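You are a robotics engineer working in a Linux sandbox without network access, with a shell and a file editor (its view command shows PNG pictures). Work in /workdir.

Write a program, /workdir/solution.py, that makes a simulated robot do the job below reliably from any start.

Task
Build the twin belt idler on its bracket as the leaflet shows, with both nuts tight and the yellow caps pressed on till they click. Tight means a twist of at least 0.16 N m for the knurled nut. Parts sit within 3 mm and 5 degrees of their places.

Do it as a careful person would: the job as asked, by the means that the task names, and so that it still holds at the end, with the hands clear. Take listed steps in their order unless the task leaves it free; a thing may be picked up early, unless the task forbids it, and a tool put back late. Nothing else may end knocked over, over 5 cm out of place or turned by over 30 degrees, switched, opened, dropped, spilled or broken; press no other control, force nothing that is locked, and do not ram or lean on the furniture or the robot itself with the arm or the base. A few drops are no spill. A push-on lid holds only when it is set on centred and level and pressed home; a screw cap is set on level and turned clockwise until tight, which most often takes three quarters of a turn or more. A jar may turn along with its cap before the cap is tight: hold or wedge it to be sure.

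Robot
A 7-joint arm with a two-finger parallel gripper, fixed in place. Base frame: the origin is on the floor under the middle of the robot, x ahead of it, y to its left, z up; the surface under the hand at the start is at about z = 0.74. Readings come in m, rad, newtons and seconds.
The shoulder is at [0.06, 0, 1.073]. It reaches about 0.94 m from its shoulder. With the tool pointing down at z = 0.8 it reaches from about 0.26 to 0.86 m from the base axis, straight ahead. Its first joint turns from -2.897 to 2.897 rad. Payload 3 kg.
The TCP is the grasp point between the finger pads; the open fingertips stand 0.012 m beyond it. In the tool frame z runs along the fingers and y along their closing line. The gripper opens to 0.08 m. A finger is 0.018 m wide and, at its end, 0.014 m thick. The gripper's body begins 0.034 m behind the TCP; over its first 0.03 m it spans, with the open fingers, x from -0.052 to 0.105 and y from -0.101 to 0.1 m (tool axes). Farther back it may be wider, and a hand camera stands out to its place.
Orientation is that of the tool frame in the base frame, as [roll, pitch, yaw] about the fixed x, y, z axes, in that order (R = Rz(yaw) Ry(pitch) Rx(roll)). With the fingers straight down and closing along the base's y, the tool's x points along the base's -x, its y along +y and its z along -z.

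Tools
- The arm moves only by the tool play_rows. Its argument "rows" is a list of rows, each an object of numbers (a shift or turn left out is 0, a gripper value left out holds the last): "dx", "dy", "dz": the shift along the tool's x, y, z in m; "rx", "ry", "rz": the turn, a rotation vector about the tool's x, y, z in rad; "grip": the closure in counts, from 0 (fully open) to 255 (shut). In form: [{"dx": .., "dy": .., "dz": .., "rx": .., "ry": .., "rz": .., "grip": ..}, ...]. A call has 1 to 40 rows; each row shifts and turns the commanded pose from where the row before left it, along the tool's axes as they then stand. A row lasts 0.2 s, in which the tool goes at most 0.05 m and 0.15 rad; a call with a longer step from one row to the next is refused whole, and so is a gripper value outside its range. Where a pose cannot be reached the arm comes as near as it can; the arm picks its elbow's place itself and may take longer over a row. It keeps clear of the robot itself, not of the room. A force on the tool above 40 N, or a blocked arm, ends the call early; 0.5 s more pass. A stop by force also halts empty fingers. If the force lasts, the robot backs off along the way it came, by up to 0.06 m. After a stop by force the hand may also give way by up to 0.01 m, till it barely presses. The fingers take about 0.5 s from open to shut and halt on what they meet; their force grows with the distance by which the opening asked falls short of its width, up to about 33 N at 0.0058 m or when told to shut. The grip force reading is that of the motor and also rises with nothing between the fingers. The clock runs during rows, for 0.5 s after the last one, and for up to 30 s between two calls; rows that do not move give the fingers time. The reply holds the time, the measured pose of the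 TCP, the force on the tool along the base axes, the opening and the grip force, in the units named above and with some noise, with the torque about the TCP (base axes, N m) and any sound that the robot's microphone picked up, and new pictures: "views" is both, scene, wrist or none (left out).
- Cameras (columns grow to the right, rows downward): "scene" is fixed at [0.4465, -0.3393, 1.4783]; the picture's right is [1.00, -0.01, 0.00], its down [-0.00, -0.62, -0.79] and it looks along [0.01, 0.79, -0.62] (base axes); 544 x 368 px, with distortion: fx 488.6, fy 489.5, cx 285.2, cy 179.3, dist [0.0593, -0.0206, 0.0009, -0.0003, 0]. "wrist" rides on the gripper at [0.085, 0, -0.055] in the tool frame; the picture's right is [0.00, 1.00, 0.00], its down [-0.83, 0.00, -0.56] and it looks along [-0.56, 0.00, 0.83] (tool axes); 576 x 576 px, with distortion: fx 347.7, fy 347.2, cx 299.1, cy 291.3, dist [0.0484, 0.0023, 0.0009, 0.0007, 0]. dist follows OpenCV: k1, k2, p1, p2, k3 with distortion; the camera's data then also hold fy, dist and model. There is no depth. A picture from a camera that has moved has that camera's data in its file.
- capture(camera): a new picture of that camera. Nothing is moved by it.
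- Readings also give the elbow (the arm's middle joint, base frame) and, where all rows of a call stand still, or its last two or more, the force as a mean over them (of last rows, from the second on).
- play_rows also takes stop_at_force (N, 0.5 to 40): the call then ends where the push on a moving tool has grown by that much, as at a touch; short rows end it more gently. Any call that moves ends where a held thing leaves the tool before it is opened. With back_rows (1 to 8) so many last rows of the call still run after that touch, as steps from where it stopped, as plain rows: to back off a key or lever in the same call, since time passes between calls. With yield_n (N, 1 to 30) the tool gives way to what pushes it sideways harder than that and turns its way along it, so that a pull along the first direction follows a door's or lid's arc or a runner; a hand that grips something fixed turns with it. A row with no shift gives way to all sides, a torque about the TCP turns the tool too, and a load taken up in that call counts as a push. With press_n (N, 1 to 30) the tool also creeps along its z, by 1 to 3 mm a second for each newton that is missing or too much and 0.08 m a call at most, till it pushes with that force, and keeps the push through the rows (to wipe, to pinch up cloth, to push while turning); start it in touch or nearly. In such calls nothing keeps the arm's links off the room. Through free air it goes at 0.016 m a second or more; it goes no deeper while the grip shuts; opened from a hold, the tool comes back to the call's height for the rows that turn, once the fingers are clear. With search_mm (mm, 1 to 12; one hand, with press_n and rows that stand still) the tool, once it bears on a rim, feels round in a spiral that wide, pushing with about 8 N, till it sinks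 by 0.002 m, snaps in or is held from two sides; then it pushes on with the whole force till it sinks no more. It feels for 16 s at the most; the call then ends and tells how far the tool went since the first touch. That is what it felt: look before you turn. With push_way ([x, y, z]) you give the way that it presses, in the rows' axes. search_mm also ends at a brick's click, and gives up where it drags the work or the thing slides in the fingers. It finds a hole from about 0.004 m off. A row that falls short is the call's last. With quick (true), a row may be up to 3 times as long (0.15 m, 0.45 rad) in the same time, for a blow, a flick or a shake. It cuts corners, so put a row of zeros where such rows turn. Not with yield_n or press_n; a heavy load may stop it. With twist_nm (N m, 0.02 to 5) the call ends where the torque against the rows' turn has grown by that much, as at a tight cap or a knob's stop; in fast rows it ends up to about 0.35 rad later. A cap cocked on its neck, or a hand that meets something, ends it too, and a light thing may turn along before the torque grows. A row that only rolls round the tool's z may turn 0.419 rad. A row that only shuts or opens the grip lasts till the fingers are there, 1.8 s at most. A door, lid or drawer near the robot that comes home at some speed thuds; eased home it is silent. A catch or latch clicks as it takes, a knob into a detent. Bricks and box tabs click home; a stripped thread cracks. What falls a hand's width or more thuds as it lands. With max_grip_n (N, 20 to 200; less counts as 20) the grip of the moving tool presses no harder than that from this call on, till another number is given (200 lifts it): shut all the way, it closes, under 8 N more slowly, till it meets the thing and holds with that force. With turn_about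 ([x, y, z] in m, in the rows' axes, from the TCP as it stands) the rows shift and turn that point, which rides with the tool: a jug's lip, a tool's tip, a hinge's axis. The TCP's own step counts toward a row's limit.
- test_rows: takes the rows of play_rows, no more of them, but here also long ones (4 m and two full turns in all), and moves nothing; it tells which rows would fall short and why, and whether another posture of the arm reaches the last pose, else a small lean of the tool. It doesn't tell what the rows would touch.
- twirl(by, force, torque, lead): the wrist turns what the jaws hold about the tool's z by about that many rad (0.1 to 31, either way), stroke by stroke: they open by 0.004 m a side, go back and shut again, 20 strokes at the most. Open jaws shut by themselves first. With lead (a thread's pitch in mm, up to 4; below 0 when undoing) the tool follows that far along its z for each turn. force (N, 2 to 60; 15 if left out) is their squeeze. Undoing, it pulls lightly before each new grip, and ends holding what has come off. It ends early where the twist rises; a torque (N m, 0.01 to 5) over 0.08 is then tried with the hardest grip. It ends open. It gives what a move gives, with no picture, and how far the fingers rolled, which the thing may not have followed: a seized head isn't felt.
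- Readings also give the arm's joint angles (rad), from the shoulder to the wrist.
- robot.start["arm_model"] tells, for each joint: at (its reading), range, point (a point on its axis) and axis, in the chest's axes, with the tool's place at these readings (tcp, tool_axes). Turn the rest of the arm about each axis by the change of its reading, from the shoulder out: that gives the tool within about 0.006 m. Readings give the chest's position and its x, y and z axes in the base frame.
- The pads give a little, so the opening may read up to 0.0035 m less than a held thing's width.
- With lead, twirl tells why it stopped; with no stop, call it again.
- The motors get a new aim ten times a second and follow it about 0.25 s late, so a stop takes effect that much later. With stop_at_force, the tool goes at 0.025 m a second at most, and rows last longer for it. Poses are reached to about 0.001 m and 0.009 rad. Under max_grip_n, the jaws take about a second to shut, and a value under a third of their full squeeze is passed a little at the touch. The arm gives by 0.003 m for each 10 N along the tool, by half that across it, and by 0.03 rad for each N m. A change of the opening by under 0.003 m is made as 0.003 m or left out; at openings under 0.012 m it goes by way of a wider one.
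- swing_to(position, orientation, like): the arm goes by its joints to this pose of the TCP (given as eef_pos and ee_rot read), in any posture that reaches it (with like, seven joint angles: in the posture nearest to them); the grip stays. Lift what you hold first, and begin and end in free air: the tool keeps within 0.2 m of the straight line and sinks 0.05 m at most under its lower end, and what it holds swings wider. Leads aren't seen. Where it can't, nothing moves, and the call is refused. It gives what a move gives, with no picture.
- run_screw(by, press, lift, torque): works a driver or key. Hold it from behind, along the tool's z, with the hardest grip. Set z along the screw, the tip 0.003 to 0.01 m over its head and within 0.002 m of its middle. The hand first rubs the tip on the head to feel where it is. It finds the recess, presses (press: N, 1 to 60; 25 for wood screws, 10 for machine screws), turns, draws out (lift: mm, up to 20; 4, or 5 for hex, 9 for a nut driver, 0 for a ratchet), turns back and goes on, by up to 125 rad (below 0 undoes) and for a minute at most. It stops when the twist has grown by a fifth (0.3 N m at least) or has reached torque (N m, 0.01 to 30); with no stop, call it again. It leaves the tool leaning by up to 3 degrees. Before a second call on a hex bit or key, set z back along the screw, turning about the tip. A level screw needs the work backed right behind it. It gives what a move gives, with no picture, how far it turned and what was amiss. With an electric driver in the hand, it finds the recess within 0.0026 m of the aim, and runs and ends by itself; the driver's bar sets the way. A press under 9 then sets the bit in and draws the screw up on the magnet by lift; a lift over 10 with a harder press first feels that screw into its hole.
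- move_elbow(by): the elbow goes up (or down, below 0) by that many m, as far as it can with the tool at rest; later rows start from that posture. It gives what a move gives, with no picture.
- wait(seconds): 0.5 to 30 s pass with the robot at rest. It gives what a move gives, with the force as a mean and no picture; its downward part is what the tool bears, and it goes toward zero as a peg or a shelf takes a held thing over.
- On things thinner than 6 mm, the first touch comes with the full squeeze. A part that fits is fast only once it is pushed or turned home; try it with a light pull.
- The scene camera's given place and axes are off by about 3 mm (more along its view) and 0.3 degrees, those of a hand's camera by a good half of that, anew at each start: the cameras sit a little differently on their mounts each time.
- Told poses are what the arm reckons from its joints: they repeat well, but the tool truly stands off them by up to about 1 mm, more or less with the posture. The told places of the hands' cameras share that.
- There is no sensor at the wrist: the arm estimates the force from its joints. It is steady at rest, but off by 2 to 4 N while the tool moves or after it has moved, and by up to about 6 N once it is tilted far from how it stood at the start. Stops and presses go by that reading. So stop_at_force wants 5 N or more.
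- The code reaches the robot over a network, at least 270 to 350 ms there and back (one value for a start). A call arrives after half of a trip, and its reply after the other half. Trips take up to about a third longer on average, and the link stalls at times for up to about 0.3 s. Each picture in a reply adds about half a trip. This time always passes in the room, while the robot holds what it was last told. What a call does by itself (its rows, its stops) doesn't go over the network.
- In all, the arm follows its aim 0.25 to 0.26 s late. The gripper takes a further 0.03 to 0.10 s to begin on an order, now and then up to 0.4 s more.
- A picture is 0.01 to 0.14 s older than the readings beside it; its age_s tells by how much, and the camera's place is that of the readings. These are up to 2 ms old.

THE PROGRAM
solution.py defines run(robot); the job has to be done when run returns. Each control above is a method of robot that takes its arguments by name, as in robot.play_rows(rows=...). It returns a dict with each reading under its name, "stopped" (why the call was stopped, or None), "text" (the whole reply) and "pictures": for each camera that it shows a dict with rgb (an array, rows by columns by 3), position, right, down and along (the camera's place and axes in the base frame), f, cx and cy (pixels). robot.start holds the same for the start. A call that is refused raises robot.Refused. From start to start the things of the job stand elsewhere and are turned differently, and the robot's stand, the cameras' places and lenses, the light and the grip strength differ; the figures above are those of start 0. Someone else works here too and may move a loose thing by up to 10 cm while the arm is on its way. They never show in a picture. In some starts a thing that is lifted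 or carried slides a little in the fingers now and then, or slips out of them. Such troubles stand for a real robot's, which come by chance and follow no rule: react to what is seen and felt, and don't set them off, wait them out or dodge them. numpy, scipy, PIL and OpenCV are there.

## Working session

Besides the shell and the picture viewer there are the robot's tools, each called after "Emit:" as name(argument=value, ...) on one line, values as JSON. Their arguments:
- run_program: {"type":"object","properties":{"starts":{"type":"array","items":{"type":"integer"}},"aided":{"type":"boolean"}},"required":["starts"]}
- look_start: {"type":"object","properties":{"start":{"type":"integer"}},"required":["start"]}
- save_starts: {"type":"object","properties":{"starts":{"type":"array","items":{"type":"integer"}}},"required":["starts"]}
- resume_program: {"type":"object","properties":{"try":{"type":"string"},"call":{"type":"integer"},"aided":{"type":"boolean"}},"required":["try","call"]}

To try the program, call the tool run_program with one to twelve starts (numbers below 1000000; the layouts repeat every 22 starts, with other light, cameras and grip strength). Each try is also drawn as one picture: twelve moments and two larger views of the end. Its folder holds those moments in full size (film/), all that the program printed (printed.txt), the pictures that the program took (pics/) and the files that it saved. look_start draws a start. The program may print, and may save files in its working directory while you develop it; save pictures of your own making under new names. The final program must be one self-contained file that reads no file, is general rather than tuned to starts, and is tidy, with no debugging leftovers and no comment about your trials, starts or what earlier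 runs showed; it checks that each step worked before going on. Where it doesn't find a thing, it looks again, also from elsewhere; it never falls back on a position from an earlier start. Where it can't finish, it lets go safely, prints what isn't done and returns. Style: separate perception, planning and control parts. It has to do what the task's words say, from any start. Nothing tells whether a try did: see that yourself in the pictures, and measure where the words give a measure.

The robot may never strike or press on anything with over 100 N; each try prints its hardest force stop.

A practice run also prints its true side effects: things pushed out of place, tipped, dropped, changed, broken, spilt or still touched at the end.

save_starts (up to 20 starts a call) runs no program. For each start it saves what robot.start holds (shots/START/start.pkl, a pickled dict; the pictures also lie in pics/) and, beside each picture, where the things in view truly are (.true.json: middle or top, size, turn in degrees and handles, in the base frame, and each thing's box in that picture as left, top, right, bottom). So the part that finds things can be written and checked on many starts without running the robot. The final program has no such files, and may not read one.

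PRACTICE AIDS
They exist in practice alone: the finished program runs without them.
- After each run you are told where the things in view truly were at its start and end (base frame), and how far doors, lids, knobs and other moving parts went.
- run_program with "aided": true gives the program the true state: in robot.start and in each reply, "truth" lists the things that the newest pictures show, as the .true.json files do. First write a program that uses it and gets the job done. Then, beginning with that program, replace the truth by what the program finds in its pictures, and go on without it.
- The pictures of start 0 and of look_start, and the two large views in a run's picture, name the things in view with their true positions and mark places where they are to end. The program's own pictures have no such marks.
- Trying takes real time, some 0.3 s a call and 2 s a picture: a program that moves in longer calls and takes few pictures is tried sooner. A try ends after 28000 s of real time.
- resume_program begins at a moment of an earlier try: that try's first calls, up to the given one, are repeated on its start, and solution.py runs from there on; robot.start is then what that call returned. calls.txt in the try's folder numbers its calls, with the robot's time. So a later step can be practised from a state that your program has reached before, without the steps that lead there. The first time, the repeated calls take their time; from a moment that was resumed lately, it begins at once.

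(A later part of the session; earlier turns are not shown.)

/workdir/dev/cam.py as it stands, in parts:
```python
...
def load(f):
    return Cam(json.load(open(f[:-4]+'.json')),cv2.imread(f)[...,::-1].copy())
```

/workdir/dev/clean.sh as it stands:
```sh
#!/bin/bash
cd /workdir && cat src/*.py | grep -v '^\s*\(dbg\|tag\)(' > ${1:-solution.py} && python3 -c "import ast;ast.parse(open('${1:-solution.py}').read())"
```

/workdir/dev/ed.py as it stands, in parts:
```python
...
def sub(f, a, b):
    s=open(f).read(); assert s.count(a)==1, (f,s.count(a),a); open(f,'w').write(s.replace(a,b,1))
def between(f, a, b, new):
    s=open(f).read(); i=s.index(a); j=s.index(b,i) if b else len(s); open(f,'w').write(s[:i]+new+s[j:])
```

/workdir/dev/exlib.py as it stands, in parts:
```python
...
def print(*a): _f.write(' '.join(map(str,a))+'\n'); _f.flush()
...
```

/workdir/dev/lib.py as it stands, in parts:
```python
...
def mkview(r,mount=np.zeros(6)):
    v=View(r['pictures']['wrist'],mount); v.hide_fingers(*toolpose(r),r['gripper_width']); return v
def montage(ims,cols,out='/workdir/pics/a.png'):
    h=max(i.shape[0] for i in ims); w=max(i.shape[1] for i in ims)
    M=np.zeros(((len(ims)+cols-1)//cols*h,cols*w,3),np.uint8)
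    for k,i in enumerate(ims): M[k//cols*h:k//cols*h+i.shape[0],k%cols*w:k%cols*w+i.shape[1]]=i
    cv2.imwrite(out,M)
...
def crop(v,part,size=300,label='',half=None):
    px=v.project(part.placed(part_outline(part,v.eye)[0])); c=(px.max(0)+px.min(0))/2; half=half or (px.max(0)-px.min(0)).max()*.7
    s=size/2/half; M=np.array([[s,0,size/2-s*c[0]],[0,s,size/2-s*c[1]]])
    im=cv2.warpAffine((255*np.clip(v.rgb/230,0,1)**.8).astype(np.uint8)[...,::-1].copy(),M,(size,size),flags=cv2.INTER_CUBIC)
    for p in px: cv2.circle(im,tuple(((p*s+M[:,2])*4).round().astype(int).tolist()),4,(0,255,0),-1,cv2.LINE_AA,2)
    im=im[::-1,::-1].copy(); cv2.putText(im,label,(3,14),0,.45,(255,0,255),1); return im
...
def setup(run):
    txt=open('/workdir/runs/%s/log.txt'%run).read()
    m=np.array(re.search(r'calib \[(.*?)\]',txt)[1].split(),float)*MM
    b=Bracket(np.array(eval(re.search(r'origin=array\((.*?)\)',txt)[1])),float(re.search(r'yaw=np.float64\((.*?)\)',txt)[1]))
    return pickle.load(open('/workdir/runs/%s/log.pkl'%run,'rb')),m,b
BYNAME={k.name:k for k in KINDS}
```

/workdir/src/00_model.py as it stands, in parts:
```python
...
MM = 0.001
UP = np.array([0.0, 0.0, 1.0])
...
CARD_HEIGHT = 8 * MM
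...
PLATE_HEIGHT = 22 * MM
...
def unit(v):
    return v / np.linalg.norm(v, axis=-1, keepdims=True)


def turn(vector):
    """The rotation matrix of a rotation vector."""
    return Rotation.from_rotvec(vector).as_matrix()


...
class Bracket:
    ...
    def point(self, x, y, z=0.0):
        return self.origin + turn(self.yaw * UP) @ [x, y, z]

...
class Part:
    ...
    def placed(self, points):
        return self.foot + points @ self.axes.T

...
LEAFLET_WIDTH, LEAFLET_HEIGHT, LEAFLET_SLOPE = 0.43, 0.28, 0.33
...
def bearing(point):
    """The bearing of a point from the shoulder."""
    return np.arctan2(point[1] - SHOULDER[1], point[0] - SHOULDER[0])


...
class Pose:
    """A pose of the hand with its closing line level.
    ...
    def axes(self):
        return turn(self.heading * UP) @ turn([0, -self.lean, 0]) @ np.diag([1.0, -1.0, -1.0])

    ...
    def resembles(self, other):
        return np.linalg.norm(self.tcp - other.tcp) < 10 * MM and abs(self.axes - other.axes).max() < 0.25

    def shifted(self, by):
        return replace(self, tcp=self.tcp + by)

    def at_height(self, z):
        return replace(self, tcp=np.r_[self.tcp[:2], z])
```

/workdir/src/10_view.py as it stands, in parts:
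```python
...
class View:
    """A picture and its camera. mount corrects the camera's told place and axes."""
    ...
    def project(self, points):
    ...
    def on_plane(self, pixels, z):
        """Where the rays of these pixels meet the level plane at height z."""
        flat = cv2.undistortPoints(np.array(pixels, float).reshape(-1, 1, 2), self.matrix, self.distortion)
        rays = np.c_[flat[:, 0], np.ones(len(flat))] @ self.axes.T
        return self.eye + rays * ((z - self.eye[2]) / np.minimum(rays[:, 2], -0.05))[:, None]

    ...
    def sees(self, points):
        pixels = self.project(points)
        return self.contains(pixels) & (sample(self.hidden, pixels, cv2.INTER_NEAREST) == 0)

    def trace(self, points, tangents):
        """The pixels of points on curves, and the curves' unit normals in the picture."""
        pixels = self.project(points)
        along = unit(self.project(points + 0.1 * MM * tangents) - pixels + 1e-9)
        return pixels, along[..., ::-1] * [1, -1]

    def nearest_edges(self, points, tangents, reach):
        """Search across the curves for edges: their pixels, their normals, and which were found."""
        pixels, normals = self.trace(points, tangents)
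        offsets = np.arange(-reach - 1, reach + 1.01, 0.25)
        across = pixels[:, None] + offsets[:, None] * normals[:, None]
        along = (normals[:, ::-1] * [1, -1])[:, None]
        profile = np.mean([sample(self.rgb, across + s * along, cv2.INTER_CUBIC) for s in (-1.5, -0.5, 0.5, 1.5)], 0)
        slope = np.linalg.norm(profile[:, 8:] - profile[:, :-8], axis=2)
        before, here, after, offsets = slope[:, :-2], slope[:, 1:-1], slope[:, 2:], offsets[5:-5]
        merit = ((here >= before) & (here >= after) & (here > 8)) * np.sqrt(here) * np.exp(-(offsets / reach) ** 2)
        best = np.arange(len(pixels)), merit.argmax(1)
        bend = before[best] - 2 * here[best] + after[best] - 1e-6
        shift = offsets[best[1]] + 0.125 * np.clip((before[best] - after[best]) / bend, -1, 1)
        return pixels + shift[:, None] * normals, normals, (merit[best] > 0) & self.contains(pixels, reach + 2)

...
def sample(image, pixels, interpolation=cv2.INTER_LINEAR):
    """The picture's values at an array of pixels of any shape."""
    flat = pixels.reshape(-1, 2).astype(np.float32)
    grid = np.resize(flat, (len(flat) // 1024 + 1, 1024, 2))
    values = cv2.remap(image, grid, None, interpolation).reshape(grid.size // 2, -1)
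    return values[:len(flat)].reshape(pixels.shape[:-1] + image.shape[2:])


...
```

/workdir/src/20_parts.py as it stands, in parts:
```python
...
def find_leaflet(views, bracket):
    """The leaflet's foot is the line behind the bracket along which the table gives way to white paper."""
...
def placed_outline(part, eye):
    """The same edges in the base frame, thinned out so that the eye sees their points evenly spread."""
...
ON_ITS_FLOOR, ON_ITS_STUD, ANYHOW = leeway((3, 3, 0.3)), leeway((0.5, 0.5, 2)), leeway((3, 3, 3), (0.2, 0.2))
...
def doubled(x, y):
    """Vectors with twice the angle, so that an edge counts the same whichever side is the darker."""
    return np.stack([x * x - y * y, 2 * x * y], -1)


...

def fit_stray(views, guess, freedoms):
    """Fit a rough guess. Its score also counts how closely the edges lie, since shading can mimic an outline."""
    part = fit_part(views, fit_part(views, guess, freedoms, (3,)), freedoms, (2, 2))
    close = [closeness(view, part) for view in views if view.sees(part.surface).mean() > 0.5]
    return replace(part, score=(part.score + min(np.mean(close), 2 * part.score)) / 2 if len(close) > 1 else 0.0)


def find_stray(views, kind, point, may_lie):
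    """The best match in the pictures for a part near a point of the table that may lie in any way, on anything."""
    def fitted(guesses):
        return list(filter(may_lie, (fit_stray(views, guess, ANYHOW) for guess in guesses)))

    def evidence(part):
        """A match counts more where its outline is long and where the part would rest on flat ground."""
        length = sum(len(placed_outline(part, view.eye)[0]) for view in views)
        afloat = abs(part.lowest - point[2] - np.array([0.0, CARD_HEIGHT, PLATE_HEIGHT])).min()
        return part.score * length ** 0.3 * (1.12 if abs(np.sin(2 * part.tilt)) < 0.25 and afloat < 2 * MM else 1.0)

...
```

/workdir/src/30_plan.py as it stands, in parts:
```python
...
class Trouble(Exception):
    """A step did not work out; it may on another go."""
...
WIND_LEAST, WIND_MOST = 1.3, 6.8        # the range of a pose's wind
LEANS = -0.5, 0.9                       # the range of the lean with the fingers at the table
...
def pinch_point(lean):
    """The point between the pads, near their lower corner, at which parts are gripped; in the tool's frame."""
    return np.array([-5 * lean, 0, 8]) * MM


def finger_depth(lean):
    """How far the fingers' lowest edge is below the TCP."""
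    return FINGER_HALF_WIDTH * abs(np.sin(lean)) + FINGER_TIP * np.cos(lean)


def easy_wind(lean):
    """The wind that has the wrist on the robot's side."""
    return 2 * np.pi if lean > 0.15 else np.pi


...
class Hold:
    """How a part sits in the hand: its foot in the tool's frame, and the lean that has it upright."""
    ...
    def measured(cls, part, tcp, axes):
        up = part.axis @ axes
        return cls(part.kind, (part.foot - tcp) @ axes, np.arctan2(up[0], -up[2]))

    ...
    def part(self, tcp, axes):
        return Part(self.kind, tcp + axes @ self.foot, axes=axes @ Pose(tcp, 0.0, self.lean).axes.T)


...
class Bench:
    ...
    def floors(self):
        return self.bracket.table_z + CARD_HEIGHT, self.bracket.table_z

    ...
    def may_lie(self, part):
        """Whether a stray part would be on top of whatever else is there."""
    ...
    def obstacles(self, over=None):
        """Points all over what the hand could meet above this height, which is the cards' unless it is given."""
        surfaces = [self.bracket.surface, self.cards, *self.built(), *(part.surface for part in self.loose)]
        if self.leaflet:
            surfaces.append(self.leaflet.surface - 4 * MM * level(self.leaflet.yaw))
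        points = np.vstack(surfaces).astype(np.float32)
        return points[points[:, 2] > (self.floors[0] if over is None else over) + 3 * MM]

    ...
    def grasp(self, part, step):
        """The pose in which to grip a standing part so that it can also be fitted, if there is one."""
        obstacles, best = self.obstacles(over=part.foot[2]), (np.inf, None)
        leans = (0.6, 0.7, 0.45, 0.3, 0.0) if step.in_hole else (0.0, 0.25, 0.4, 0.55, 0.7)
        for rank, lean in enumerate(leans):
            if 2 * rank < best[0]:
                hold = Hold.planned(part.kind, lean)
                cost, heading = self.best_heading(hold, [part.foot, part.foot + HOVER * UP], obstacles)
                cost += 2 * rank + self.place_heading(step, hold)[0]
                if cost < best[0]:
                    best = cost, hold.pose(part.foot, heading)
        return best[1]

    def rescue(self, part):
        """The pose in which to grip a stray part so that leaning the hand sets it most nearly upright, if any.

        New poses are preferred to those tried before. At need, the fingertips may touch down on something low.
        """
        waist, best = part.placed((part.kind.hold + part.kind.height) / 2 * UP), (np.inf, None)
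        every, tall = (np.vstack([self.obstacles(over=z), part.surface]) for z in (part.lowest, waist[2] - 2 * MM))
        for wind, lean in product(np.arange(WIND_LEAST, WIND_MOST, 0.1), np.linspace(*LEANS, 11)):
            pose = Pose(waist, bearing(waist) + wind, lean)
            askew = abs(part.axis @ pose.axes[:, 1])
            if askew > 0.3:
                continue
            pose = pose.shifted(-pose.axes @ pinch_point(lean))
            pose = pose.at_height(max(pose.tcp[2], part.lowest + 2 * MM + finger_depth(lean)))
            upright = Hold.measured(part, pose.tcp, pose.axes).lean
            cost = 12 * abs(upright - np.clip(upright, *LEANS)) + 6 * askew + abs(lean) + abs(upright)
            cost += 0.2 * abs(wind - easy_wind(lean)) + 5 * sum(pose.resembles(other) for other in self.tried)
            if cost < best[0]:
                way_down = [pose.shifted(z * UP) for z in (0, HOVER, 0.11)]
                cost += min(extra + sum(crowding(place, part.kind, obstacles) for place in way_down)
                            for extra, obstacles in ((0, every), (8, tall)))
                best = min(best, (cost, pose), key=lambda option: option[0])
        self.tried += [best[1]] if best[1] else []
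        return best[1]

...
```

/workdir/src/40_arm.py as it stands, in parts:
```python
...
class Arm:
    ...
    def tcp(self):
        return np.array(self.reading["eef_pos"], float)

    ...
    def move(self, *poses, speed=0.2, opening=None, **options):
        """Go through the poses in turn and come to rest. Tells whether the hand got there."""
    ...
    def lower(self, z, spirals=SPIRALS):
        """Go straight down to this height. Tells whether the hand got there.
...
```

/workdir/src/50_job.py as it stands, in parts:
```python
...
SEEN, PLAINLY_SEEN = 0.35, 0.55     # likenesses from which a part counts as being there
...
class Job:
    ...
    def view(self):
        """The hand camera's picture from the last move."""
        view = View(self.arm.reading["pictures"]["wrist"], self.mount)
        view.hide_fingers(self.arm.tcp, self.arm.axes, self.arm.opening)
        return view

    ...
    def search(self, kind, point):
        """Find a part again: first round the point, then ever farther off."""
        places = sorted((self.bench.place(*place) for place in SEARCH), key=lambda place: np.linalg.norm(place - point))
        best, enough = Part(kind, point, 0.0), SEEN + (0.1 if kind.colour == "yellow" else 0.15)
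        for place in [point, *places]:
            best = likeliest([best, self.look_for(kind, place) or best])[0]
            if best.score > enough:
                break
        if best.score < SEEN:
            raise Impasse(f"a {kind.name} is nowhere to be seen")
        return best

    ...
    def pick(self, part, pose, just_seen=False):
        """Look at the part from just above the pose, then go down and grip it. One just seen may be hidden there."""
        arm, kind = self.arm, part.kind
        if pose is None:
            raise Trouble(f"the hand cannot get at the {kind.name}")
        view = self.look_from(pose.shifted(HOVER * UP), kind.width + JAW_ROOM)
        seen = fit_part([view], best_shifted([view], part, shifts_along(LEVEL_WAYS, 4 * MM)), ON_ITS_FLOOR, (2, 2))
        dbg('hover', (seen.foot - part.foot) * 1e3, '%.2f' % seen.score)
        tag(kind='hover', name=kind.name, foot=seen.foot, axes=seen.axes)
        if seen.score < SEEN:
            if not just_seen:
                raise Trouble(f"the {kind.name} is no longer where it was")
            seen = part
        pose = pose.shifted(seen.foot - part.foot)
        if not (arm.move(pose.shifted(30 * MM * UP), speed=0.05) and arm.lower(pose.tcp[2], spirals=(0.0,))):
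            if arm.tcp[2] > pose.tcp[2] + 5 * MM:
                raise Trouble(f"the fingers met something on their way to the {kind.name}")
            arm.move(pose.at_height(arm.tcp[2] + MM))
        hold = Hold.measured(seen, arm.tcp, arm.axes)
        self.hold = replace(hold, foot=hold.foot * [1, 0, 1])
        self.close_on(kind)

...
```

```bash
cd /workdir && dev/clean.sh && cp -r src src_bak4 && ls -la /tmp/rounds.pkl && cat dev/lib.py && cat dev/mkset3.py && cat dev/proxy.py
```

```text
-rw-r--r-- 1 agent agent 1003989899 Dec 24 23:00 /tmp/rounds.pkl
import pickle,glob,time,sys,os,numpy as np
np.set_printoptions(precision=2,suppress=True,linewidth=200)
exec(compile(''.join(open(f).read() for f in sorted(glob.glob('/workdir/src/*.py'))),'/workdir/solution.py','exec'))
def toolpose(r): return np.array(r['eef_pos']),Rotation.from_euler('xyz',r['ee_rot']).as_matrix()
def mkview(r,mount=np.zeros(6)):
    v=View(r['pictures']['wrist'],mount); v.hide_fingers(*toolpose(r),r['gripper_width']); return v
def montage(ims,cols,out='/workdir/pics/a.png'):
    h=max(i.shape[0] for i in ims); w=max(i.shape[1] for i in ims)
    M=np.zeros(((len(ims)+cols-1)//cols*h,cols*w,3),np.uint8)
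    for k,i in enumerate(ims): M[k//cols*h:k//cols*h+i.shape[0],k%cols*w:k%cols*w+i.shape[1]]=i
    cv2.imwrite(out,M)
NAMES={'rubber mount':MOUNT,'mount liner':LINER,'spacer ring':SPACER,'ball bearing':BEARING,'distance tube':TUBE,'plain pulley':PLAIN_PULLEY,'ribbed pulley':RIBBED_PULLEY,'dust shield':SHIELD,'knurled nut':NUT,'thread cap':CAP}
def truth(r,L):
    T=[(NAMES[k['name']],np.array(k['centre'])) for k in r['truth'] if k['name'] in NAMES and NAMES[k['name']] not in (NUT,CAP)]
    sh=[k for k in L[0]['truth'] if k['name']=='dust shield']; p=[k for k in L[0]['truth'] if k['name']=='plain pulley'][0]; l=[k for k in L[0]['truth'] if k['name']=='mount liner'][0]
    u=level(np.radians(p['yaw'])); w=np.cross(UP,u); o=np.array(sh[0]['centre'])
    for k,a in ((NUT,-.0117),(NUT,.052),(CAP,.115),(CAP,.170)): T.append((k,o+a*u-.074*w))
    return T
def data():
    C=pickle.load(open('/workdir/dev/cal.pkl','rb'))
    for f in C:
        m,o,y=C[f]; yield f[5:16],pickle.load(open(f,'rb')),m,Bracket(o,y)
def crop(v,part,size=300,label='',half=None):
    px=v.project(part.placed(part_outline(part,v.eye)[0])); c=(px.max(0)+px.min(0))/2; half=half or (px.max(0)-px.min(0)).max()*.7
    s=size/2/half; M=np.array([[s,0,size/2-s*c[0]],[0,s,size/2-s*c[1]]])
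    im=cv2.warpAffine((255*np.clip(v.rgb/230,0,1)**.8).astype(np.uint8)[...,::-1].copy(),M,(size,size),flags=cv2.INTER_CUBIC)
    for p in px: cv2.circle(im,tuple(((p*s+M[:,2])*4).round().astype(int).tolist()),4,(0,255,0),-1,cv2.LINE_AA,2)
    im=im[::-1,::-1].copy(); cv2.putText(im,label,(3,14),0,.45,(255,0,255),1); return im
import re
def setup(run):
    txt=open('/workdir/runs/%s/log.txt'%run).read()
    m=np.array(re.search(r'calib \[(.*?)\]',txt)[1].split(),float)*MM
    b=Bracket(np.array(eval(re.search(r'origin=array\((.*?)\)',txt)[1])),float(re.search(r'yaw=np.float64\((.*?)\)',txt)[1]))
    return pickle.load(open('/workdir/runs/%s/log.pkl'%run,'rb')),m,b
BYNAME={k.name:k for k in KINDS}
import sys; sys.path.insert(0,'dev')
from lib import *
out=[]
for d in sorted(glob.glob('runs/037*')+glob.glob('runs/036*')+glob.glob('runs/030_start221')+glob.glob('runs/026*')):
    run=d[5:]; txt=open(d+'/log.txt').read()
    if 'ROUND' not in txt: continue
    L,m,b=setup(run); R=[]; good=[]; cand=None
    for l in txt.split('\n'):
        if l.startswith('  #'): n=int(l.split()[0][1:])
        mm=re.match(r'ROUND (.*?) \[(.*?)\] \(array\((.*?)\), .tilt (\S+) score ([\d.]+)',l)
        if mm and float(mm[5])>.33: R.append((n,mm[1],np.array(eval(mm[3])),float(mm[5]),np.array(mm[2].split(),float)))
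        if l.startswith('hover'): t=L[n]['tags']; cand=(t['name'],Part(BYNAME[t['name']],t['foot'],axes=t['axes']).middle)
        if l.startswith(('PARK','hold')) and cand: good.append(cand); cand=None
    good+=[('tube',np.array([.328,.518,.749])),('liner',np.array([.626,.454,.749]))]
    cnt={}
    for n,name,mid,s,pt in R:
        key=(name,*np.round(mid[:2]/.03)); cnt[key]=cnt.get(key,0)+1
        if cnt[key]>4 or (run.endswith('404') and name=='cap' and s<.6): continue
        V=[r for r in L[:n+1] if 'wrist' in r.get('pictures',{})][-3:]
        out.append(dict(run=run,n=n,tags=L[n]['tags'],score=s,point=pt,true=any(k==name and np.linalg.norm(g-mid)<.008 for k,g in good),m=m,b=(b.origin,b.yaw),V=[{k:r[k] for k in ('eef_pos','ee_rot','gripper_width','pictures')} for r in V]))
pickle.dump(out,open('/tmp/rounds.pkl','wb')); print(len(out))


# ---- development wrapper ----
import pickle as _pickle, time as _time, builtins as _bi, traceback as _tb
_W = globals().get("_W", 110); ALWAYS = globals().get("ALWAYS", False)
_logf = open('log.txt', 'w')
np.set_printoptions(precision=4, suppress=True, linewidth=220)
def dbg(*a):
    _logf.write(' '.join(map(str, a)) + '\n'); _logf.flush()
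class _Proxy:
    def __init__(s, r):
        s._r = r; s.start = r.start; s.Refused = r.Refused; s.log = [r.start]; s.t0 = _time.time()
    def __getattr__(s, name):
        f = getattr(s._r, name)
        def call(**kw):
            r = f(**kw); r['kw'] = {k: v for k, v in kw.items()}; s.log.append(r)
            std = ('clock', 'eef_pos', 'ee_rot', 'contact_force', 'mean force', 'torque', 'gripper_width', 'grip_force', 'joint angles', 'elbow', 'joints allow', 'chest', 'truth')
            ex = [l[:_W] for l in r['text'].split('\n') if not l.startswith(std)]
            if 'eef_pos' in r:
                dbg('  #%d' % (len(s.log) - 1), 't%.0f/%.0f' % (r['clock'], _time.time() - s.t0), len(kw.get('rows', ())), {k: v for k, v in kw.items() if k != 'rows'} or '', r['eef_pos'], 'F', r['contact_force'], 'T', r['torque'][2], 'q7', r['joint angles'][6], 'w', r['gripper_width'], r['grip_force'], ex or '')
            else:
                dbg('  #%d' % (len(s.log) - 1), name, kw)
            return r
        return call
_run = run
def run(robot):
    global _P
    _P = _Proxy(robot)
    try:
        _run(_P)
    except Exception:
        dbg(_tb.format_exc()); _bi.print(_tb.format_exc()[-150:])
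    finally:
        _pickle.dump(_P.log, open('log.pkl', 'wb'))
def tag(**kw):
    _P.log[-1].setdefault('tags', {}).update(kw)
```

```bash
cd /workdir && cat > dev/t_flat2.py <<'E'
import sys; sys.path.insert(0,'dev')
from lib import *
def along(view,points,tangents):
    px,nm=view.trace(points,tangents); return np.maximum((sample(view.grain,px)*doubled(*nm.T)).sum(1),0)*view.sees(points)
def flat(views,part,z):
    views=[v for v in views if v.sees(part.surface).mean()>.5]
    if len(views)<2: return -1
    own=other=0
    for a,b in ((views[0],views[-1]),(views[-1],views[0])):
        P,T=placed_outline(part,a.eye); Q=a.on_plane(a.project(P),z); U=unit(a.on_plane(a.project(P+MM*T),z)-Q+1e-9)
        here=along(a,P,T)*b.sees(Q)
        own+=here.sum(); other+=np.minimum(here,along(b,Q,U)).sum()
    return other/(own+1e-6)
R=[]
for d in pickle.load(open('/tmp/rounds.pkl','rb')):
    if not .44<d['score']<.7: continue
    t=d['tags']; p=Part(BYNAME[t['name']],t['foot'],axes=t['axes']); V=[mkview(r,d['m']) for r in d['V']]; tz=Bracket(*d['b']).table_z
    f=[flat(V,p,tz+h) for h in (0,CARD_HEIGHT)]
    S=[v for v in V if v.sees(p.surface).mean()>.5]
    if not S: continue
    R.append((max(f),crop(S[len(S)//2],p,130,'%s %.2f %.2f %d'%(t['name'][-3:],d['score'],max(f),len(S)),half=45),d['true']))
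R.sort(key=lambda r:r[0]); print(len(R))
for r in R:
    if r[2]: cv2.rectangle(r[1],(0,0),(129,129),(0,255,0),2)
montage([r[1] for r in R][:120],12)
E
python3 dev/t_flat2.py
```

```text
75
```

View /workdir/pics/a.png

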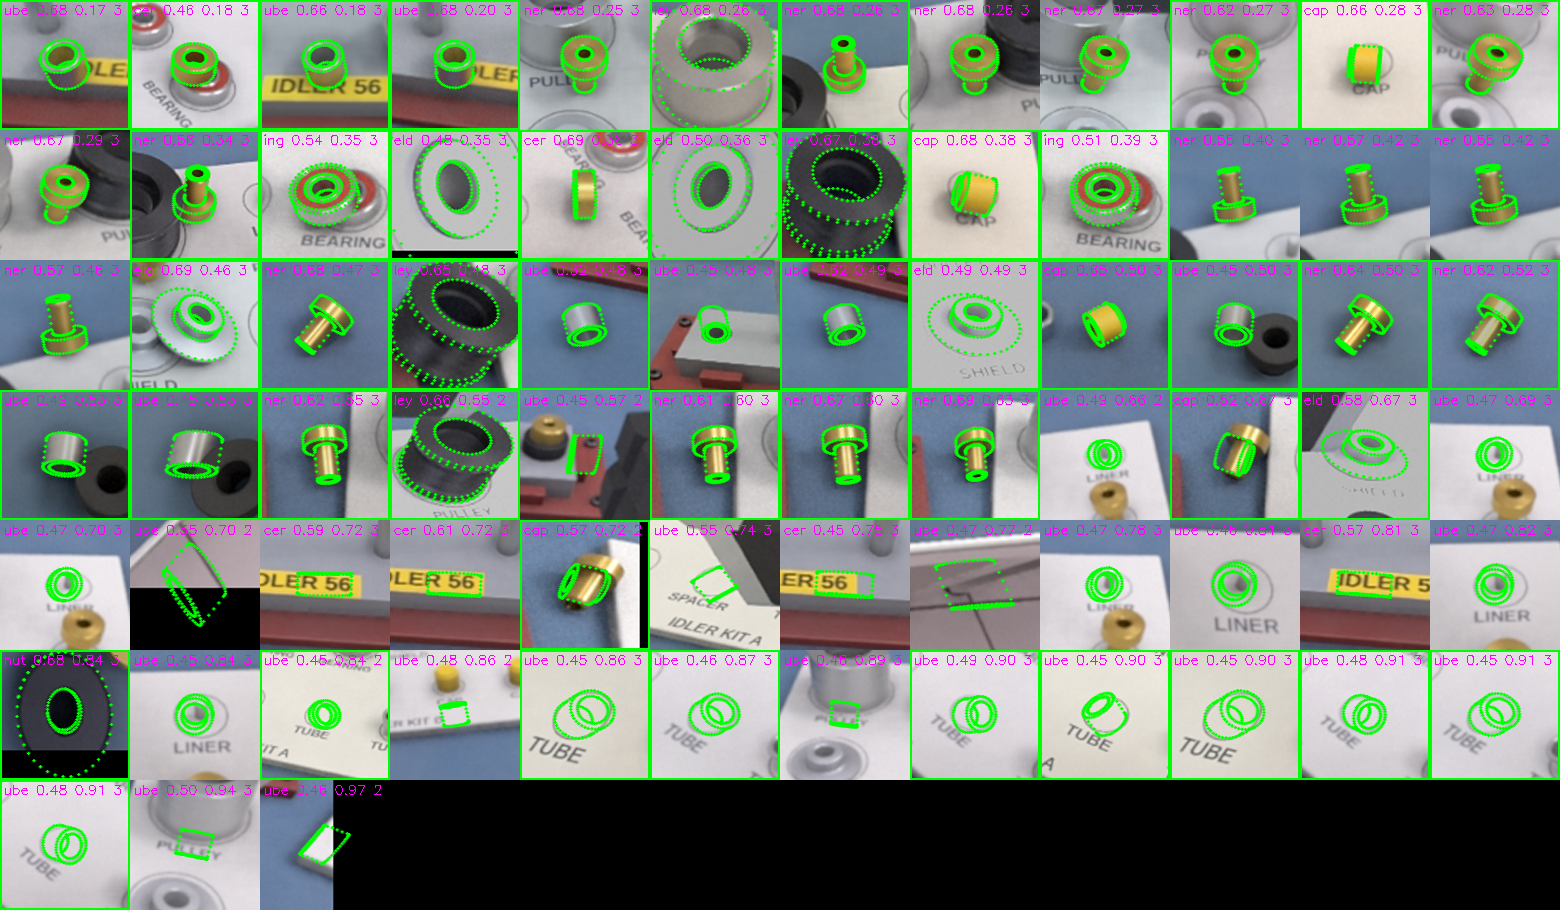

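```bash
cd /workdir && grep -n -B8 -A3 '  #257 ' runs/037_start400/log.txt | cut -c1-330; python3 - <<'E'
import glob,re
for pat in ('runs/036*','runs/037*','runs/026*'):
    n=s=0
    for f in sorted(glob.glob(pat+'/log.txt')):
        L=open(f).read().split('\n')
        for i,l in enumerate(L):
            if l.startswith('hover'):
                blk=L[i+1:i+6]
                low=[b for b in blk if 'stop_at_force' in b]
                if low:
                    n+=1
                    if 'stopped' in low[0]:
                        s+=1; prev=[x for x in L[:i] if x.startswith(('TAKE','RESCUE'))][-1]
                        print(f[5:17],prev[:30],[b[:14] for b in L[i+1:i+8] if b.startswith('lower')],re.search(r'F \[.*?\]',low[0])[0])
    print(pat,n,s)
E
```

```text
382-  #252 t1768/4338 5  [0.1934, 0.6578, 0.7891] F [0.1, -1.0, -1.0] T -0.03 q7 -0.597 w 0.0297 0.1 
383-  #253 t1771/4340 9 {'stop_at_force': 8} [0.1942, 0.6581, 0.7616] F [0.0, -1.8, 4.5] T -0.07 q7 -0.59 w 0.0297 0.0 
384-lower 2.0 []
385-  #254 t1772/4342 3 {'stop_at_force': 8} [0.1942, 0.6581, 0.7616] F [0.0, -3.3, 7.1] T -0.09 q7 -0.59 w 0.0297 0.1 
386-lower 2.0 []
387-  #255 t1774/4345 3  [0.1941, 0.6582, 0.7616] F [-0.2, -0.3, 3.1] T -0.05 q7 -0.599 w 0.03 0.0 
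388-  #256 t1775/4348 2 {'views': 'wrist'} [0.1942, 0.6584, 0.7615] F [0.5, 0.3, 2.9] T -0.02 q7 -0.599 w 0.0 32.4 
389-TROUBLE the fingers missed the tube
390:  #257 t1776/4351 2  [0.1945, 0.6582, 0.7616] F [1.3, -0.3, 1.2] T -0.02 q7 -0.599 w 0.016 0.0 ['stops so far: 1, the hardest at 40 N', 'stopped in row 1: the force on the tool passed its limit at 40 N (the readings are from after the stop); the c']
391-  #258 t1778/4352 5  [0.1937, 0.6578, 0.8696] F [1.5, -1.2, -1.5] T 0.03 q7 -0.628 w 0.016 0.2 ['stops so far: 1, the hardest at 40 N']
392-  #259 t1780/4354 9 {'views': 'wrist'} [0.235, 0.5585, 0.94] F [0.9, 0.6, -0.4] T 0.13 q7 0.017 w 0.0798 0.1 ['stops so far: 1, the hardest at 40 N']
393-  #260 t1782/4355 4 {'views': 'wrist'} [0.1801, 0.5878, 0.8996] F [1.6, -0.2, -0.6] T 0.02 q7 0.169 w 0.0798 0.1 ['stops so far: 1, the hardest at 40 N']
runs/036* 239 0
037_start400 RESCUE ['lower 2.4 []', 'lower 2.4 []'] F [1.7, -2.3, 1.7]
037_start400 RESCUE ['lower 2.0 []', 'lower 1.9 []'] F [2.6, -3.8, 1.4]
037_start408 RESCUE ['lower 4.0 []', 'lower 4.0 []'] F [-1.5, -4.8, 1.8]
runs/037* 185 3
runs/026* 236 0
```

```bash
cd /workdir/dev && cat > /tmp/edit.py <<'E'
from ed import *
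sub(J,'''        if not (arm.move(pose.shifted(30 * MM * UP), speed=0.05) and arm.lower(pose.tcp[2], spirals=(0.0,))):
            if arm.tcp[2] > pose.tcp[2] + 5 * MM:
                raise Trouble(f"the fingers met something on their way to the {kind.name}")
            arm.move(pose.at_height(arm.tcp[2] + MM))
''','''        if arm.move(pose.shifted(30 * MM * UP), speed=0.05):
            arm.lower(pose.tcp[2], spirals=(0.0,))
        if arm.tcp[2] > pose.tcp[2] + 5 * MM:
            raise Trouble(f"the fingers met something on their way to the {kind.name}")
        if arm.reading["stopped"]:
            arm.move(pose.at_height(arm.tcp[2] + 2.5 * MM))
''')
sub(J,'''        best, enough = Part(kind, point, 0.0), SEEN + (0.1 if kind.colour == "yellow" else 0.15)
''','''        best = Part(kind, point, 0.0)
''')
sub(J,'''            if best.score > enough:
''','''            if best.score > (SEEN + PLAINLY_SEEN) / 2:
''')
between(L,'''    def rescue(self, part):''','''            if cost < best[0]:
                way_down''','''    def rescue(self, part):
        """The pose in which to grip a stray part so that leaning the hand sets it most nearly upright, if any.

        New poses are preferred to those tried before. At need, the fingertips may touch down on something low,
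        or take the part end to end just to bring it into the open.
        """
        waist, best = part.placed((part.kind.hold + part.kind.height) / 2 * UP), (np.inf, None)
        every, tall = (np.vstack([self.obstacles(over=z), part.surface]) for z in (part.lowest, waist[2] - 2 * MM))
        for wind, lean in product(np.arange(WIND_LEAST, WIND_MOST, 0.1), np.linspace(*LEANS, 11)):
            pose = Pose(waist, bearing(waist) + wind, lean)
            askew = abs(part.axis @ pose.axes[:, 1])
            endwise = askew > 0.3
            pose = replace(pose, tcp=(part.middle if endwise else waist) - pose.axes @ pinch_point(lean))
            pose = pose.at_height(max(pose.tcp[2], part.lowest + 2 * MM + finger_depth(lean)))
            upright = 0.0 if endwise else Hold.measured(part, pose.tcp, pose.axes).lean
            cost = 40 - 6 * askew if endwise else 6 * askew + 12 * abs(upright - np.clip(upright, *LEANS))
            cost += abs(lean) + abs(upright) + 0.2 * abs(wind - easy_wind(lean))
            cost += 5 * sum(pose.resembles(other) for other in self.tried)
''')
sub(P,'''def fit_stray(views, guess, freedoms):''','''def flatness(pair, part, floor):
    """The share of the part's edges that a pair of pictures puts in the same place on the floor."""
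    own = shared = 1e-6
    for view, other in (pair, pair[::-1]):
        points, tangents = placed_outline(part, view.eye)
        starts, ends = (view.on_plane(view.project(points + step * tangents), floor) for step in (0.0, MM))
        here = view.support(points, tangents) * other.sees(starts)
        own += here.sum()
        shared += np.minimum(here, other.support(starts, unit(ends - starts + 1e-9))).sum()
    return shared / own


def is_solid(views, part, floors):
    """Whether a match stands out from the floors, as print does not."""
    views = [view for view in views if view.sees(part.surface).mean() > 0.5]
    if len(views) < 2 or part.tilt < 0.12:
        return len(views) > 1
    return all(flatness((views[0], views[-1]), part, floor) < max(0.65, part.score + 0.1) for floor in floors)


def fit_stray(views, guess, freedoms):''')
sub(P,'''    def fitted(guesses):
        return list(filter(may_lie, (fit_stray(views, guess, ANYHOW) for guess in guesses)))
''','''    floors = point[2] + np.array([0.0, CARD_HEIGHT, PLATE_HEIGHT])

    def fitted(guesses):
        parts = (fit_stray(views, guess, ANYHOW) for guess in guesses)
        return [part for part in parts if may_lie(part) and is_solid(views, part, floors[:2])]
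''')
sub(P,'''abs(part.lowest - point[2] - np.array([0.0, CARD_HEIGHT, PLATE_HEIGHT])).min()''','''abs(part.lowest - floors).min()''')
sub(V,'''    def nearest_edges(self''','''    def support(self, points, tangents):
        """For each point of a curve, how well an edge of the picture runs along it there, from 0 to 1."""
        pixels, normals = self.trace(points, tangents)
        return np.maximum((sample(self.grain, pixels) * doubled(*normals.T)).sum(1), 0) * self.sees(points)

    def nearest_edges(self''')
E
cat ed.py; python3 /tmp/edit.py 2>&1 || PYTHONPATH=. python3 /tmp/edit.py; cd ..; grep -n -A28 'def rescue' src/30_plan.py
```

```text
M,V,P,L,A,J=['/workdir/src/'+f for f in ('00_model.py','10_view.py','20_parts.py','30_plan.py','40_arm.py','50_job.py')]
def sub(f, a, b):
    s=open(f).read(); assert s.count(a)==1, (f,s.count(a),a); open(f,'w').write(s.replace(a,b,1))
def between(f, a, b, new):
    s=open(f).read(); i=s.index(a); j=s.index(b,i) if b else len(s); open(f,'w').write(s[:i]+new+s[j:])
Traceback (most recent call last):
  File "/tmp/edit.py", line 1, in <module>
    from ed import *
ModuleNotFoundError: No module named 'ed'
225:    def rescue(self, part):
226-        """The pose in which to grip a stray part so that leaning the hand sets it most nearly upright, if any.
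227-
228-        New poses are preferred to those tried before. At need, the fingertips may touch down on something low,
229-        or take the part end to end just to bring it into the open.
230-        """
231-        waist, best = part.placed((part.kind.hold + part.kind.height) / 2 * UP), (np.inf, None)
232-        every, tall = (np.vstack([self.obstacles(over=z), part.surface]) for z in (part.lowest, waist[2] - 2 * MM))
233-        for wind, lean in product(np.arange(WIND_LEAST, WIND_MOST, 0.1), np.linspace(*LEANS, 11)):
234-            pose = Pose(waist, bearing(waist) + wind, lean)
235-            askew = abs(part.axis @ pose.axes[:, 1])
236-            endwise = askew > 0.3
237-            pose = replace(pose, tcp=(part.middle if endwise else waist) - pose.axes @ pinch_point(lean))
238-            pose = pose.at_height(max(pose.tcp[2], part.lowest + 2 * MM + finger_depth(lean)))
239-            upright = 0.0 if endwise else Hold.measured(part, pose.tcp, pose.axes).lean
240-            cost = 40 - 6 * askew if endwise else 6 * askew + 12 * abs(upright - np.clip(upright, *LEANS))
241-            cost += abs(lean) + abs(upright) + 0.2 * abs(wind - easy_wind(lean))
242-            cost += 5 * sum(pose.resembles(other) for other in self.tried)
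243-            if cost < best[0]:
244-                way_down = [pose.shifted(z * UP) for z in (0, HOVER, 0.11)]
245-                cost += min(extra + sum(crowding(place, part.kind, obstacles) for place in way_down)
246-                            for extra, obstacles in ((0, every), (8, tall)))
247-                best = min(best, (cost, pose), key=lambda option: option[0])
248-        self.tried += [best[1]] if best[1] else []
249-        return best[1]
250-
251-    def parking(self, hold):
252-        """The pose that sets a held part down on the free table before the bracket, as nearly upright as may be."""
253-        obstacles = self.obstacles(over=self.bracket.table_z)
```

```bash
cd /workdir/dev && cat > /tmp/edit.py <<'E'
from ed import *
sub(J,'''        best = Part(kind, point, 0.0)
''','''        best, enough = Part(kind, point, 0.0), SEEN + (0.1 if kind.colour == "yellow" else 0.15)
''')
sub(J,'''            if best.score > (SEEN + PLAINLY_SEEN) / 2:
''','''            if best.score > enough:
''')
E
PYTHONPATH=. python3 /tmp/edit.py; cd ..; (cd /workdir && PYTHONPATH=dev nohup python3 dev/t_stray.py > /tmp/t_stray.txt 2>&1 &) ; ls shots | head -5; ls shots/300 shots/300/pics; python3 -c "
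import json;d=json.load(open('shots/300/pics/000_scene.true.json'));print(json.dumps(d)[:1500])"; ls runs/036_start204 runs/036_start204/film; ls runs/036_start204/pics | head -20
```

```text
0
1
10
11
12
shots/300:
pics
start.pkl

shots/300/pics:
000_scene.json
000_scene.png
000_scene.true.json
000_wrist.json
000_wrist.png
000_wrist.true.json
{"time_s": 0.0, "things": [{"name": "spacer ring", "centre": [0.112, 0.68, 0.753], "size": [0.024, 0.024, 0.01], "yaw": -32.0, "tilt": 0, "foot_top_z": [0.748, 0.758], "box": [199, 87, 209, 96]}, {"name": "ball bearing", "centre": [0.148, 0.752, 0.753], "size": [0.032, 0.032, 0.01], "yaw": -32.0, "tilt": 0, "foot_top_z": [0.748, 0.758], "box": [219, 69, 231, 80]}, {"name": "ball bearing", "centre": [0.253, 0.686, 0.753], "size": [0.032, 0.032, 0.01], "yaw": -32.0, "tilt": 0, "foot_top_z": [0.748, 0.758], "box": [251, 92, 264, 104]}, {"name": "distance tube", "centre": [0.213, 0.616, 0.755], "size": [0.018, 0.018, 0.014], "yaw": -32.0, "tilt": 0, "foot_top_z": [0.748, 0.762], "box": [232, 111, 240, 121]}, {"name": "plain pulley", "centre": [0.673, 0.397, 0.764], "size": [0.056, 0.056, 0.032], "yaw": -57.0, "tilt": 0, "foot_top_z": [0.748, 0.78], "box": [403, 208, 433, 238]}, {"name": "dust shield", "centre": [0.605, 0.352, 0.753], "size": [0.046, 0.046, 0.01], "yaw": -57.0, "tilt": 0, "foot_top_z": [0.748, 0.758], "box": [372, 229, 394, 249]}, {"name": "rubber mount", "centre": [0.231, 0.794, 0.758], "size": [0.03, 0.03, 0.021], "yaw": -32.0, "tilt": 0, "foot_top_z": [0.748, 0.769], "box": [253, 59, 264, 72]}, {"name": "mount liner", "centre": [0.777, 0.261, 0.761], "size": [0.022, 0.022, 0.026], "yaw": -57.0, "tilt": 0, "foot_top_z": [0.748, 0.774], "box": [463, 286, 476, 299]}, {"name": "spacer ring", "centre": [0.162, 0.648, 0.753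], "size": [0.024, 0.024, 0.01], "yaw": -32.
runs/036_start204:
calls.txt
film
film.png
log.pkl
log.txt
pics
printed.txt
solution.py

runs/036_start204/film:
00_0s.png
01_24s.png
02_76s.png
03_98s.png
04_124s.png
05_163s.png
06_230s.png
07_290s.png
08_360s.png
09_451s.png
10_624s.png
11_713s.png
000_scene.json
000_scene.png
000_wrist.json
000_wrist.png
001_wrist.json
001_wrist.png
002_wrist.json
002_wrist.png
004_wrist.json
004_wrist.png
005_wrist.json
005_wrist.png
007_wrist.json
007_wrist.png
008_wrist.json
008_wrist.png
010_wrist.json
010_wrist.png
011_wrist.json
011_wrist.png
```

```bash
cd /workdir && cat > dev/leaf.py <<'E'
import sys; sys.path.insert(0,'dev')
from lib import *
ims=[]
for d in sorted(glob.glob('runs/036*'))[:12]:
    run=d[5:]; L,m,b=setup(run)
    W=[mkview(r,m) for r in L[1:14] if 'wrist' in r.get('pictures',{}) and 'tags' not in r][:9]
    lf=find_leaflet([W[0]]+W[5:9],b)
    ys=np.linspace(.22,-.22,480); zs=np.linspace(.28,0,300)
    g=np.stack([LEAFLET_SLOPE*zs[:,None]+0*ys,ys+0*zs[:,None],zs[:,None]+0*ys],-1)@turn(lf.yaw*UP).T+lf.foot
    A=[mkview(r,m) for r in L[1:60] if 'wrist' in r.get('pictures',{})]
    v=max(A,key=lambda v:v.sees(g[::10,::10]).mean())
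    im=sample(v.rgb,v.project(g)); S=View(L[0]['pictures']['scene']); im2=sample(S.rgb,S.project(g),cv2.INTER_CUBIC)
    im=np.where(v.sees(g)[...,None],im,im2)
    ims.append(np.clip(im,0,255).astype(np.uint8)[...,::-1])
montage(ims,4)
E
python3 dev/leaf.py
```

```text
(no output)
```

View /workdir/pics/a.png

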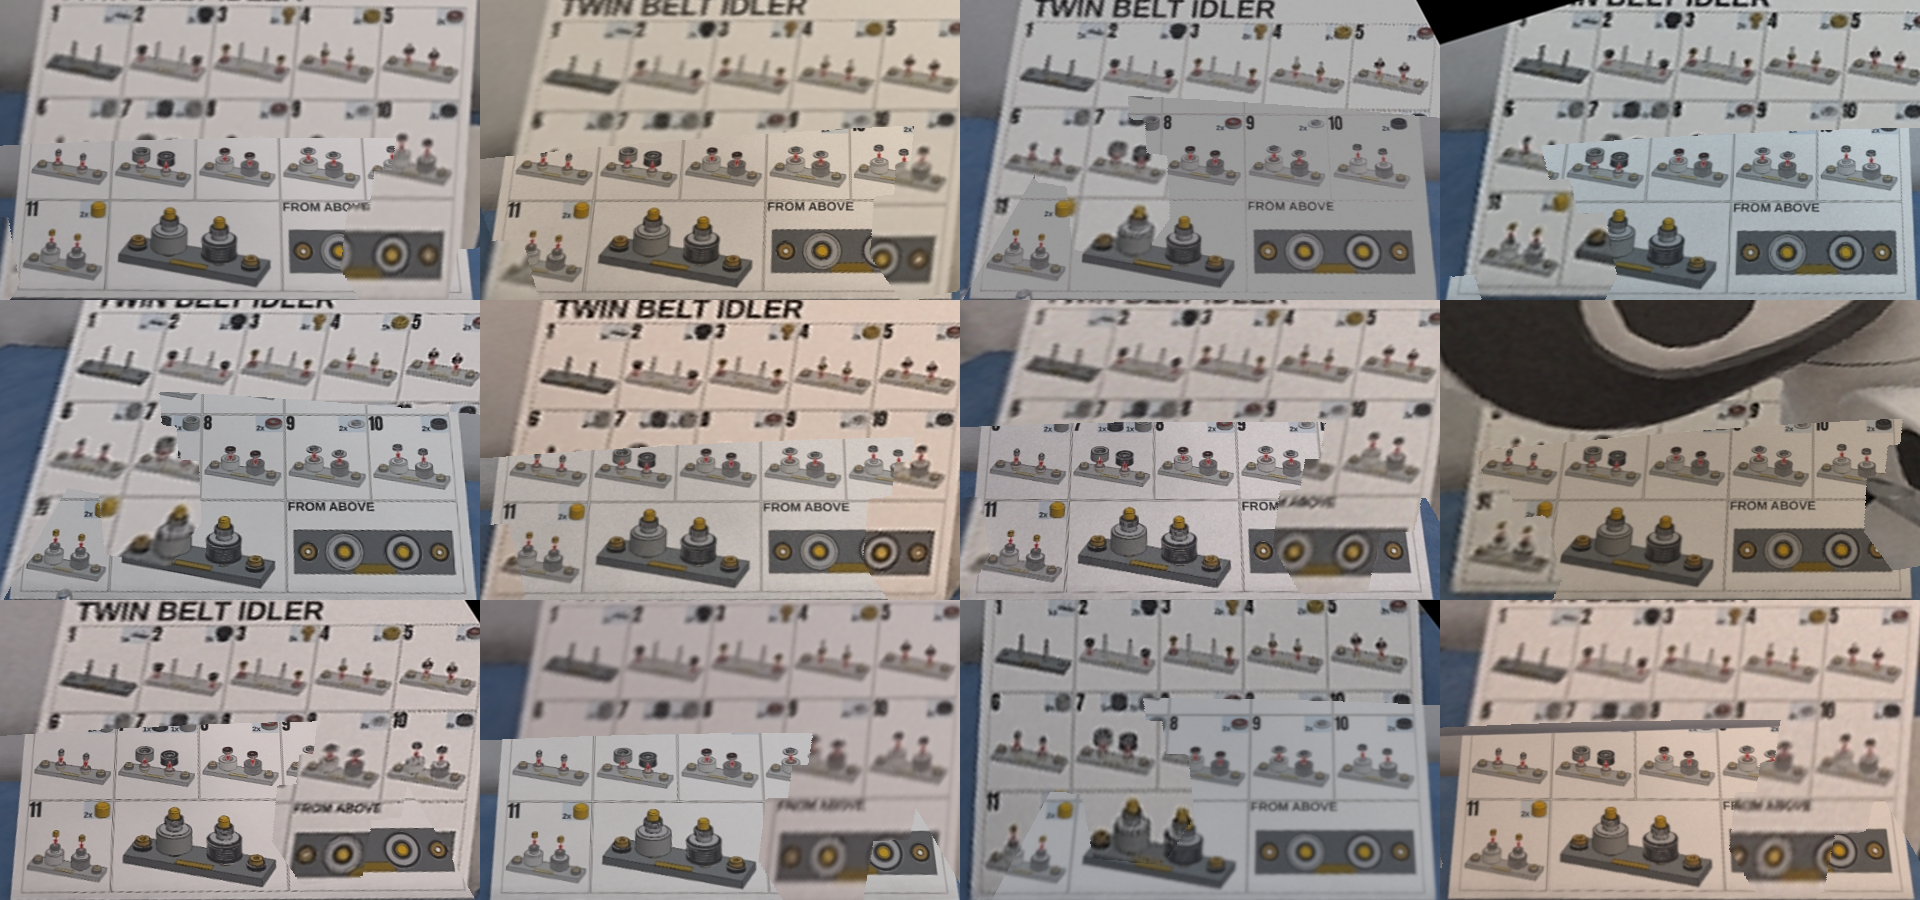

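```bash
cd /workdir && dev/clean.sh && awk 'length>120{print FILENAME": "FNR": "length}' solution.py; grep -n 'dbg\|tag(' solution.py; python3 -m pyflakes solution.py 2>&1 | head; python3 - <<'E'
import ast,re
src=open('solution.py').read(); t=ast.parse(src)
names=set()
for n in ast.walk(t):
    if isinstance(n,(ast.FunctionDef,ast.ClassDef)): names.add(n.name)
for n in t.body:
    if isinstance(n,ast.Assign):
        for x in ast.walk(n.targets[0]):
            if isinstance(x,ast.Name): names.add(x.id)
print([n for n in names if len(re.findall(r'\b%s\b'%n,src))<2])
E
wc solution.py; sleep 420; cat /tmp/t_stray.txt
```

```text
python3.13: No module named pyflakes
['__str__']
 1766 10305 84280 solution.py
Traceback (most recent call last):
  File "/workdir/dev/t_stray.py", line 1, in <module>
    from lib import *
  File "/workdir/dev/lib.py", line 3, in <module>
    exec(compile(''.join(open(f).read() for f in sorted(glob.glob('/workdir/src/*.py'))),'/workdir/solution.py','exec'))
    ~~~~^^^^^^^^^^^^^^^^^^^^^^^^^^^^^^^^^^^^^^^^^^^^^^^^^^^^^^^^^^^^^^^^^^^^^^^^^^^^^^^^^^^^^^^^^^^^^^^^^^^^^^^^^^^^^^^^
  File "/workdir/solution.py", line 12, in <module>
    import cv2
ModuleNotFoundError: No module named 'cv2'
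```

```bash
cd /workdir && (nohup python3 dev/t_stray.py > /tmp/t_stray.txt 2>&1 &) ; for i in $(seq 57); do sleep 10; pgrep -f t_stray.py >/dev/null || break; done; cat /tmp/t_stray.txt
```

```text
2 rubber mount  28.4s score 0.79 n3 tilt 177 err 0.9 true [0.488, 0.548, 0.772] tilt 180
2 spacer        8.9s score 0.72 n3 tilt  91 err 0.5 true [0.242, 0.631, 0.76] tilt 90
2 bearing       8.5s score 0.68 n3 tilt  24 err 0.4 true [0.163, 0.741, 0.759] tilt 25
2 plain pulley  18.3s score 0.64 n3 tilt  89 err 0.8 true [0.614, 0.543, 0.768] tilt 90
2 shield        16.5s score 0.36 n3 tilt 157 err 180.9 true [0.518, 0.529, 0.774] tilt 5
2 nut           10.6s score 0.75 n3 tilt  24 err -1.0 no truth
3 rubber mount  27.9s score 0.72 n3 tilt   0 err 2.3 true [0.431, 0.624, 0.772] tilt 0
3 liner         18.7s score 0.55 n3 tilt  75 err 2.6 true [0.653, 0.48, 0.749] tilt 73
3 bearing       13.7s score 0.73 n3 tilt   0 err 1.6 true [0.25, 0.739, 0.753] tilt 0
3 tube          19.2s score 0.61 n3 tilt  88 err 1.4 true [0.361, 0.595, 0.749] tilt 90
3 shield        35.3s score 0.78 n3 tilt 177 err 2.1 true [0.447, 0.562, 0.767] tilt 180
5 liner         17.8s score 0.60 n3 tilt  75 err 1.1 true [0.679, 0.209, 0.749] tilt 73
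5 cap           15.4s score 0.94 n3 tilt 179 err -1.0 no truth
6 bearing       14.0s score 0.70 n3 tilt  29 err 0.4 true [0.203, 0.73, 0.76] tilt 29
7 liner         21.0s score 0.56 n3 tilt  74 err 1.0 true [0.829, 0.273, 0.757] tilt 73
7 spacer        8.7s score 0.52 n3 tilt  92 err 1.4 true [0.191, 0.673, 0.76] tilt 90
7 ribbed pulley 23.7s score 0.74 n3 tilt  10 err 0.7 true [0.621, 0.424, 0.761] tilt 11
7 nut           14.0s score 0.80 n3 tilt  27 err -1.0 no truth
```

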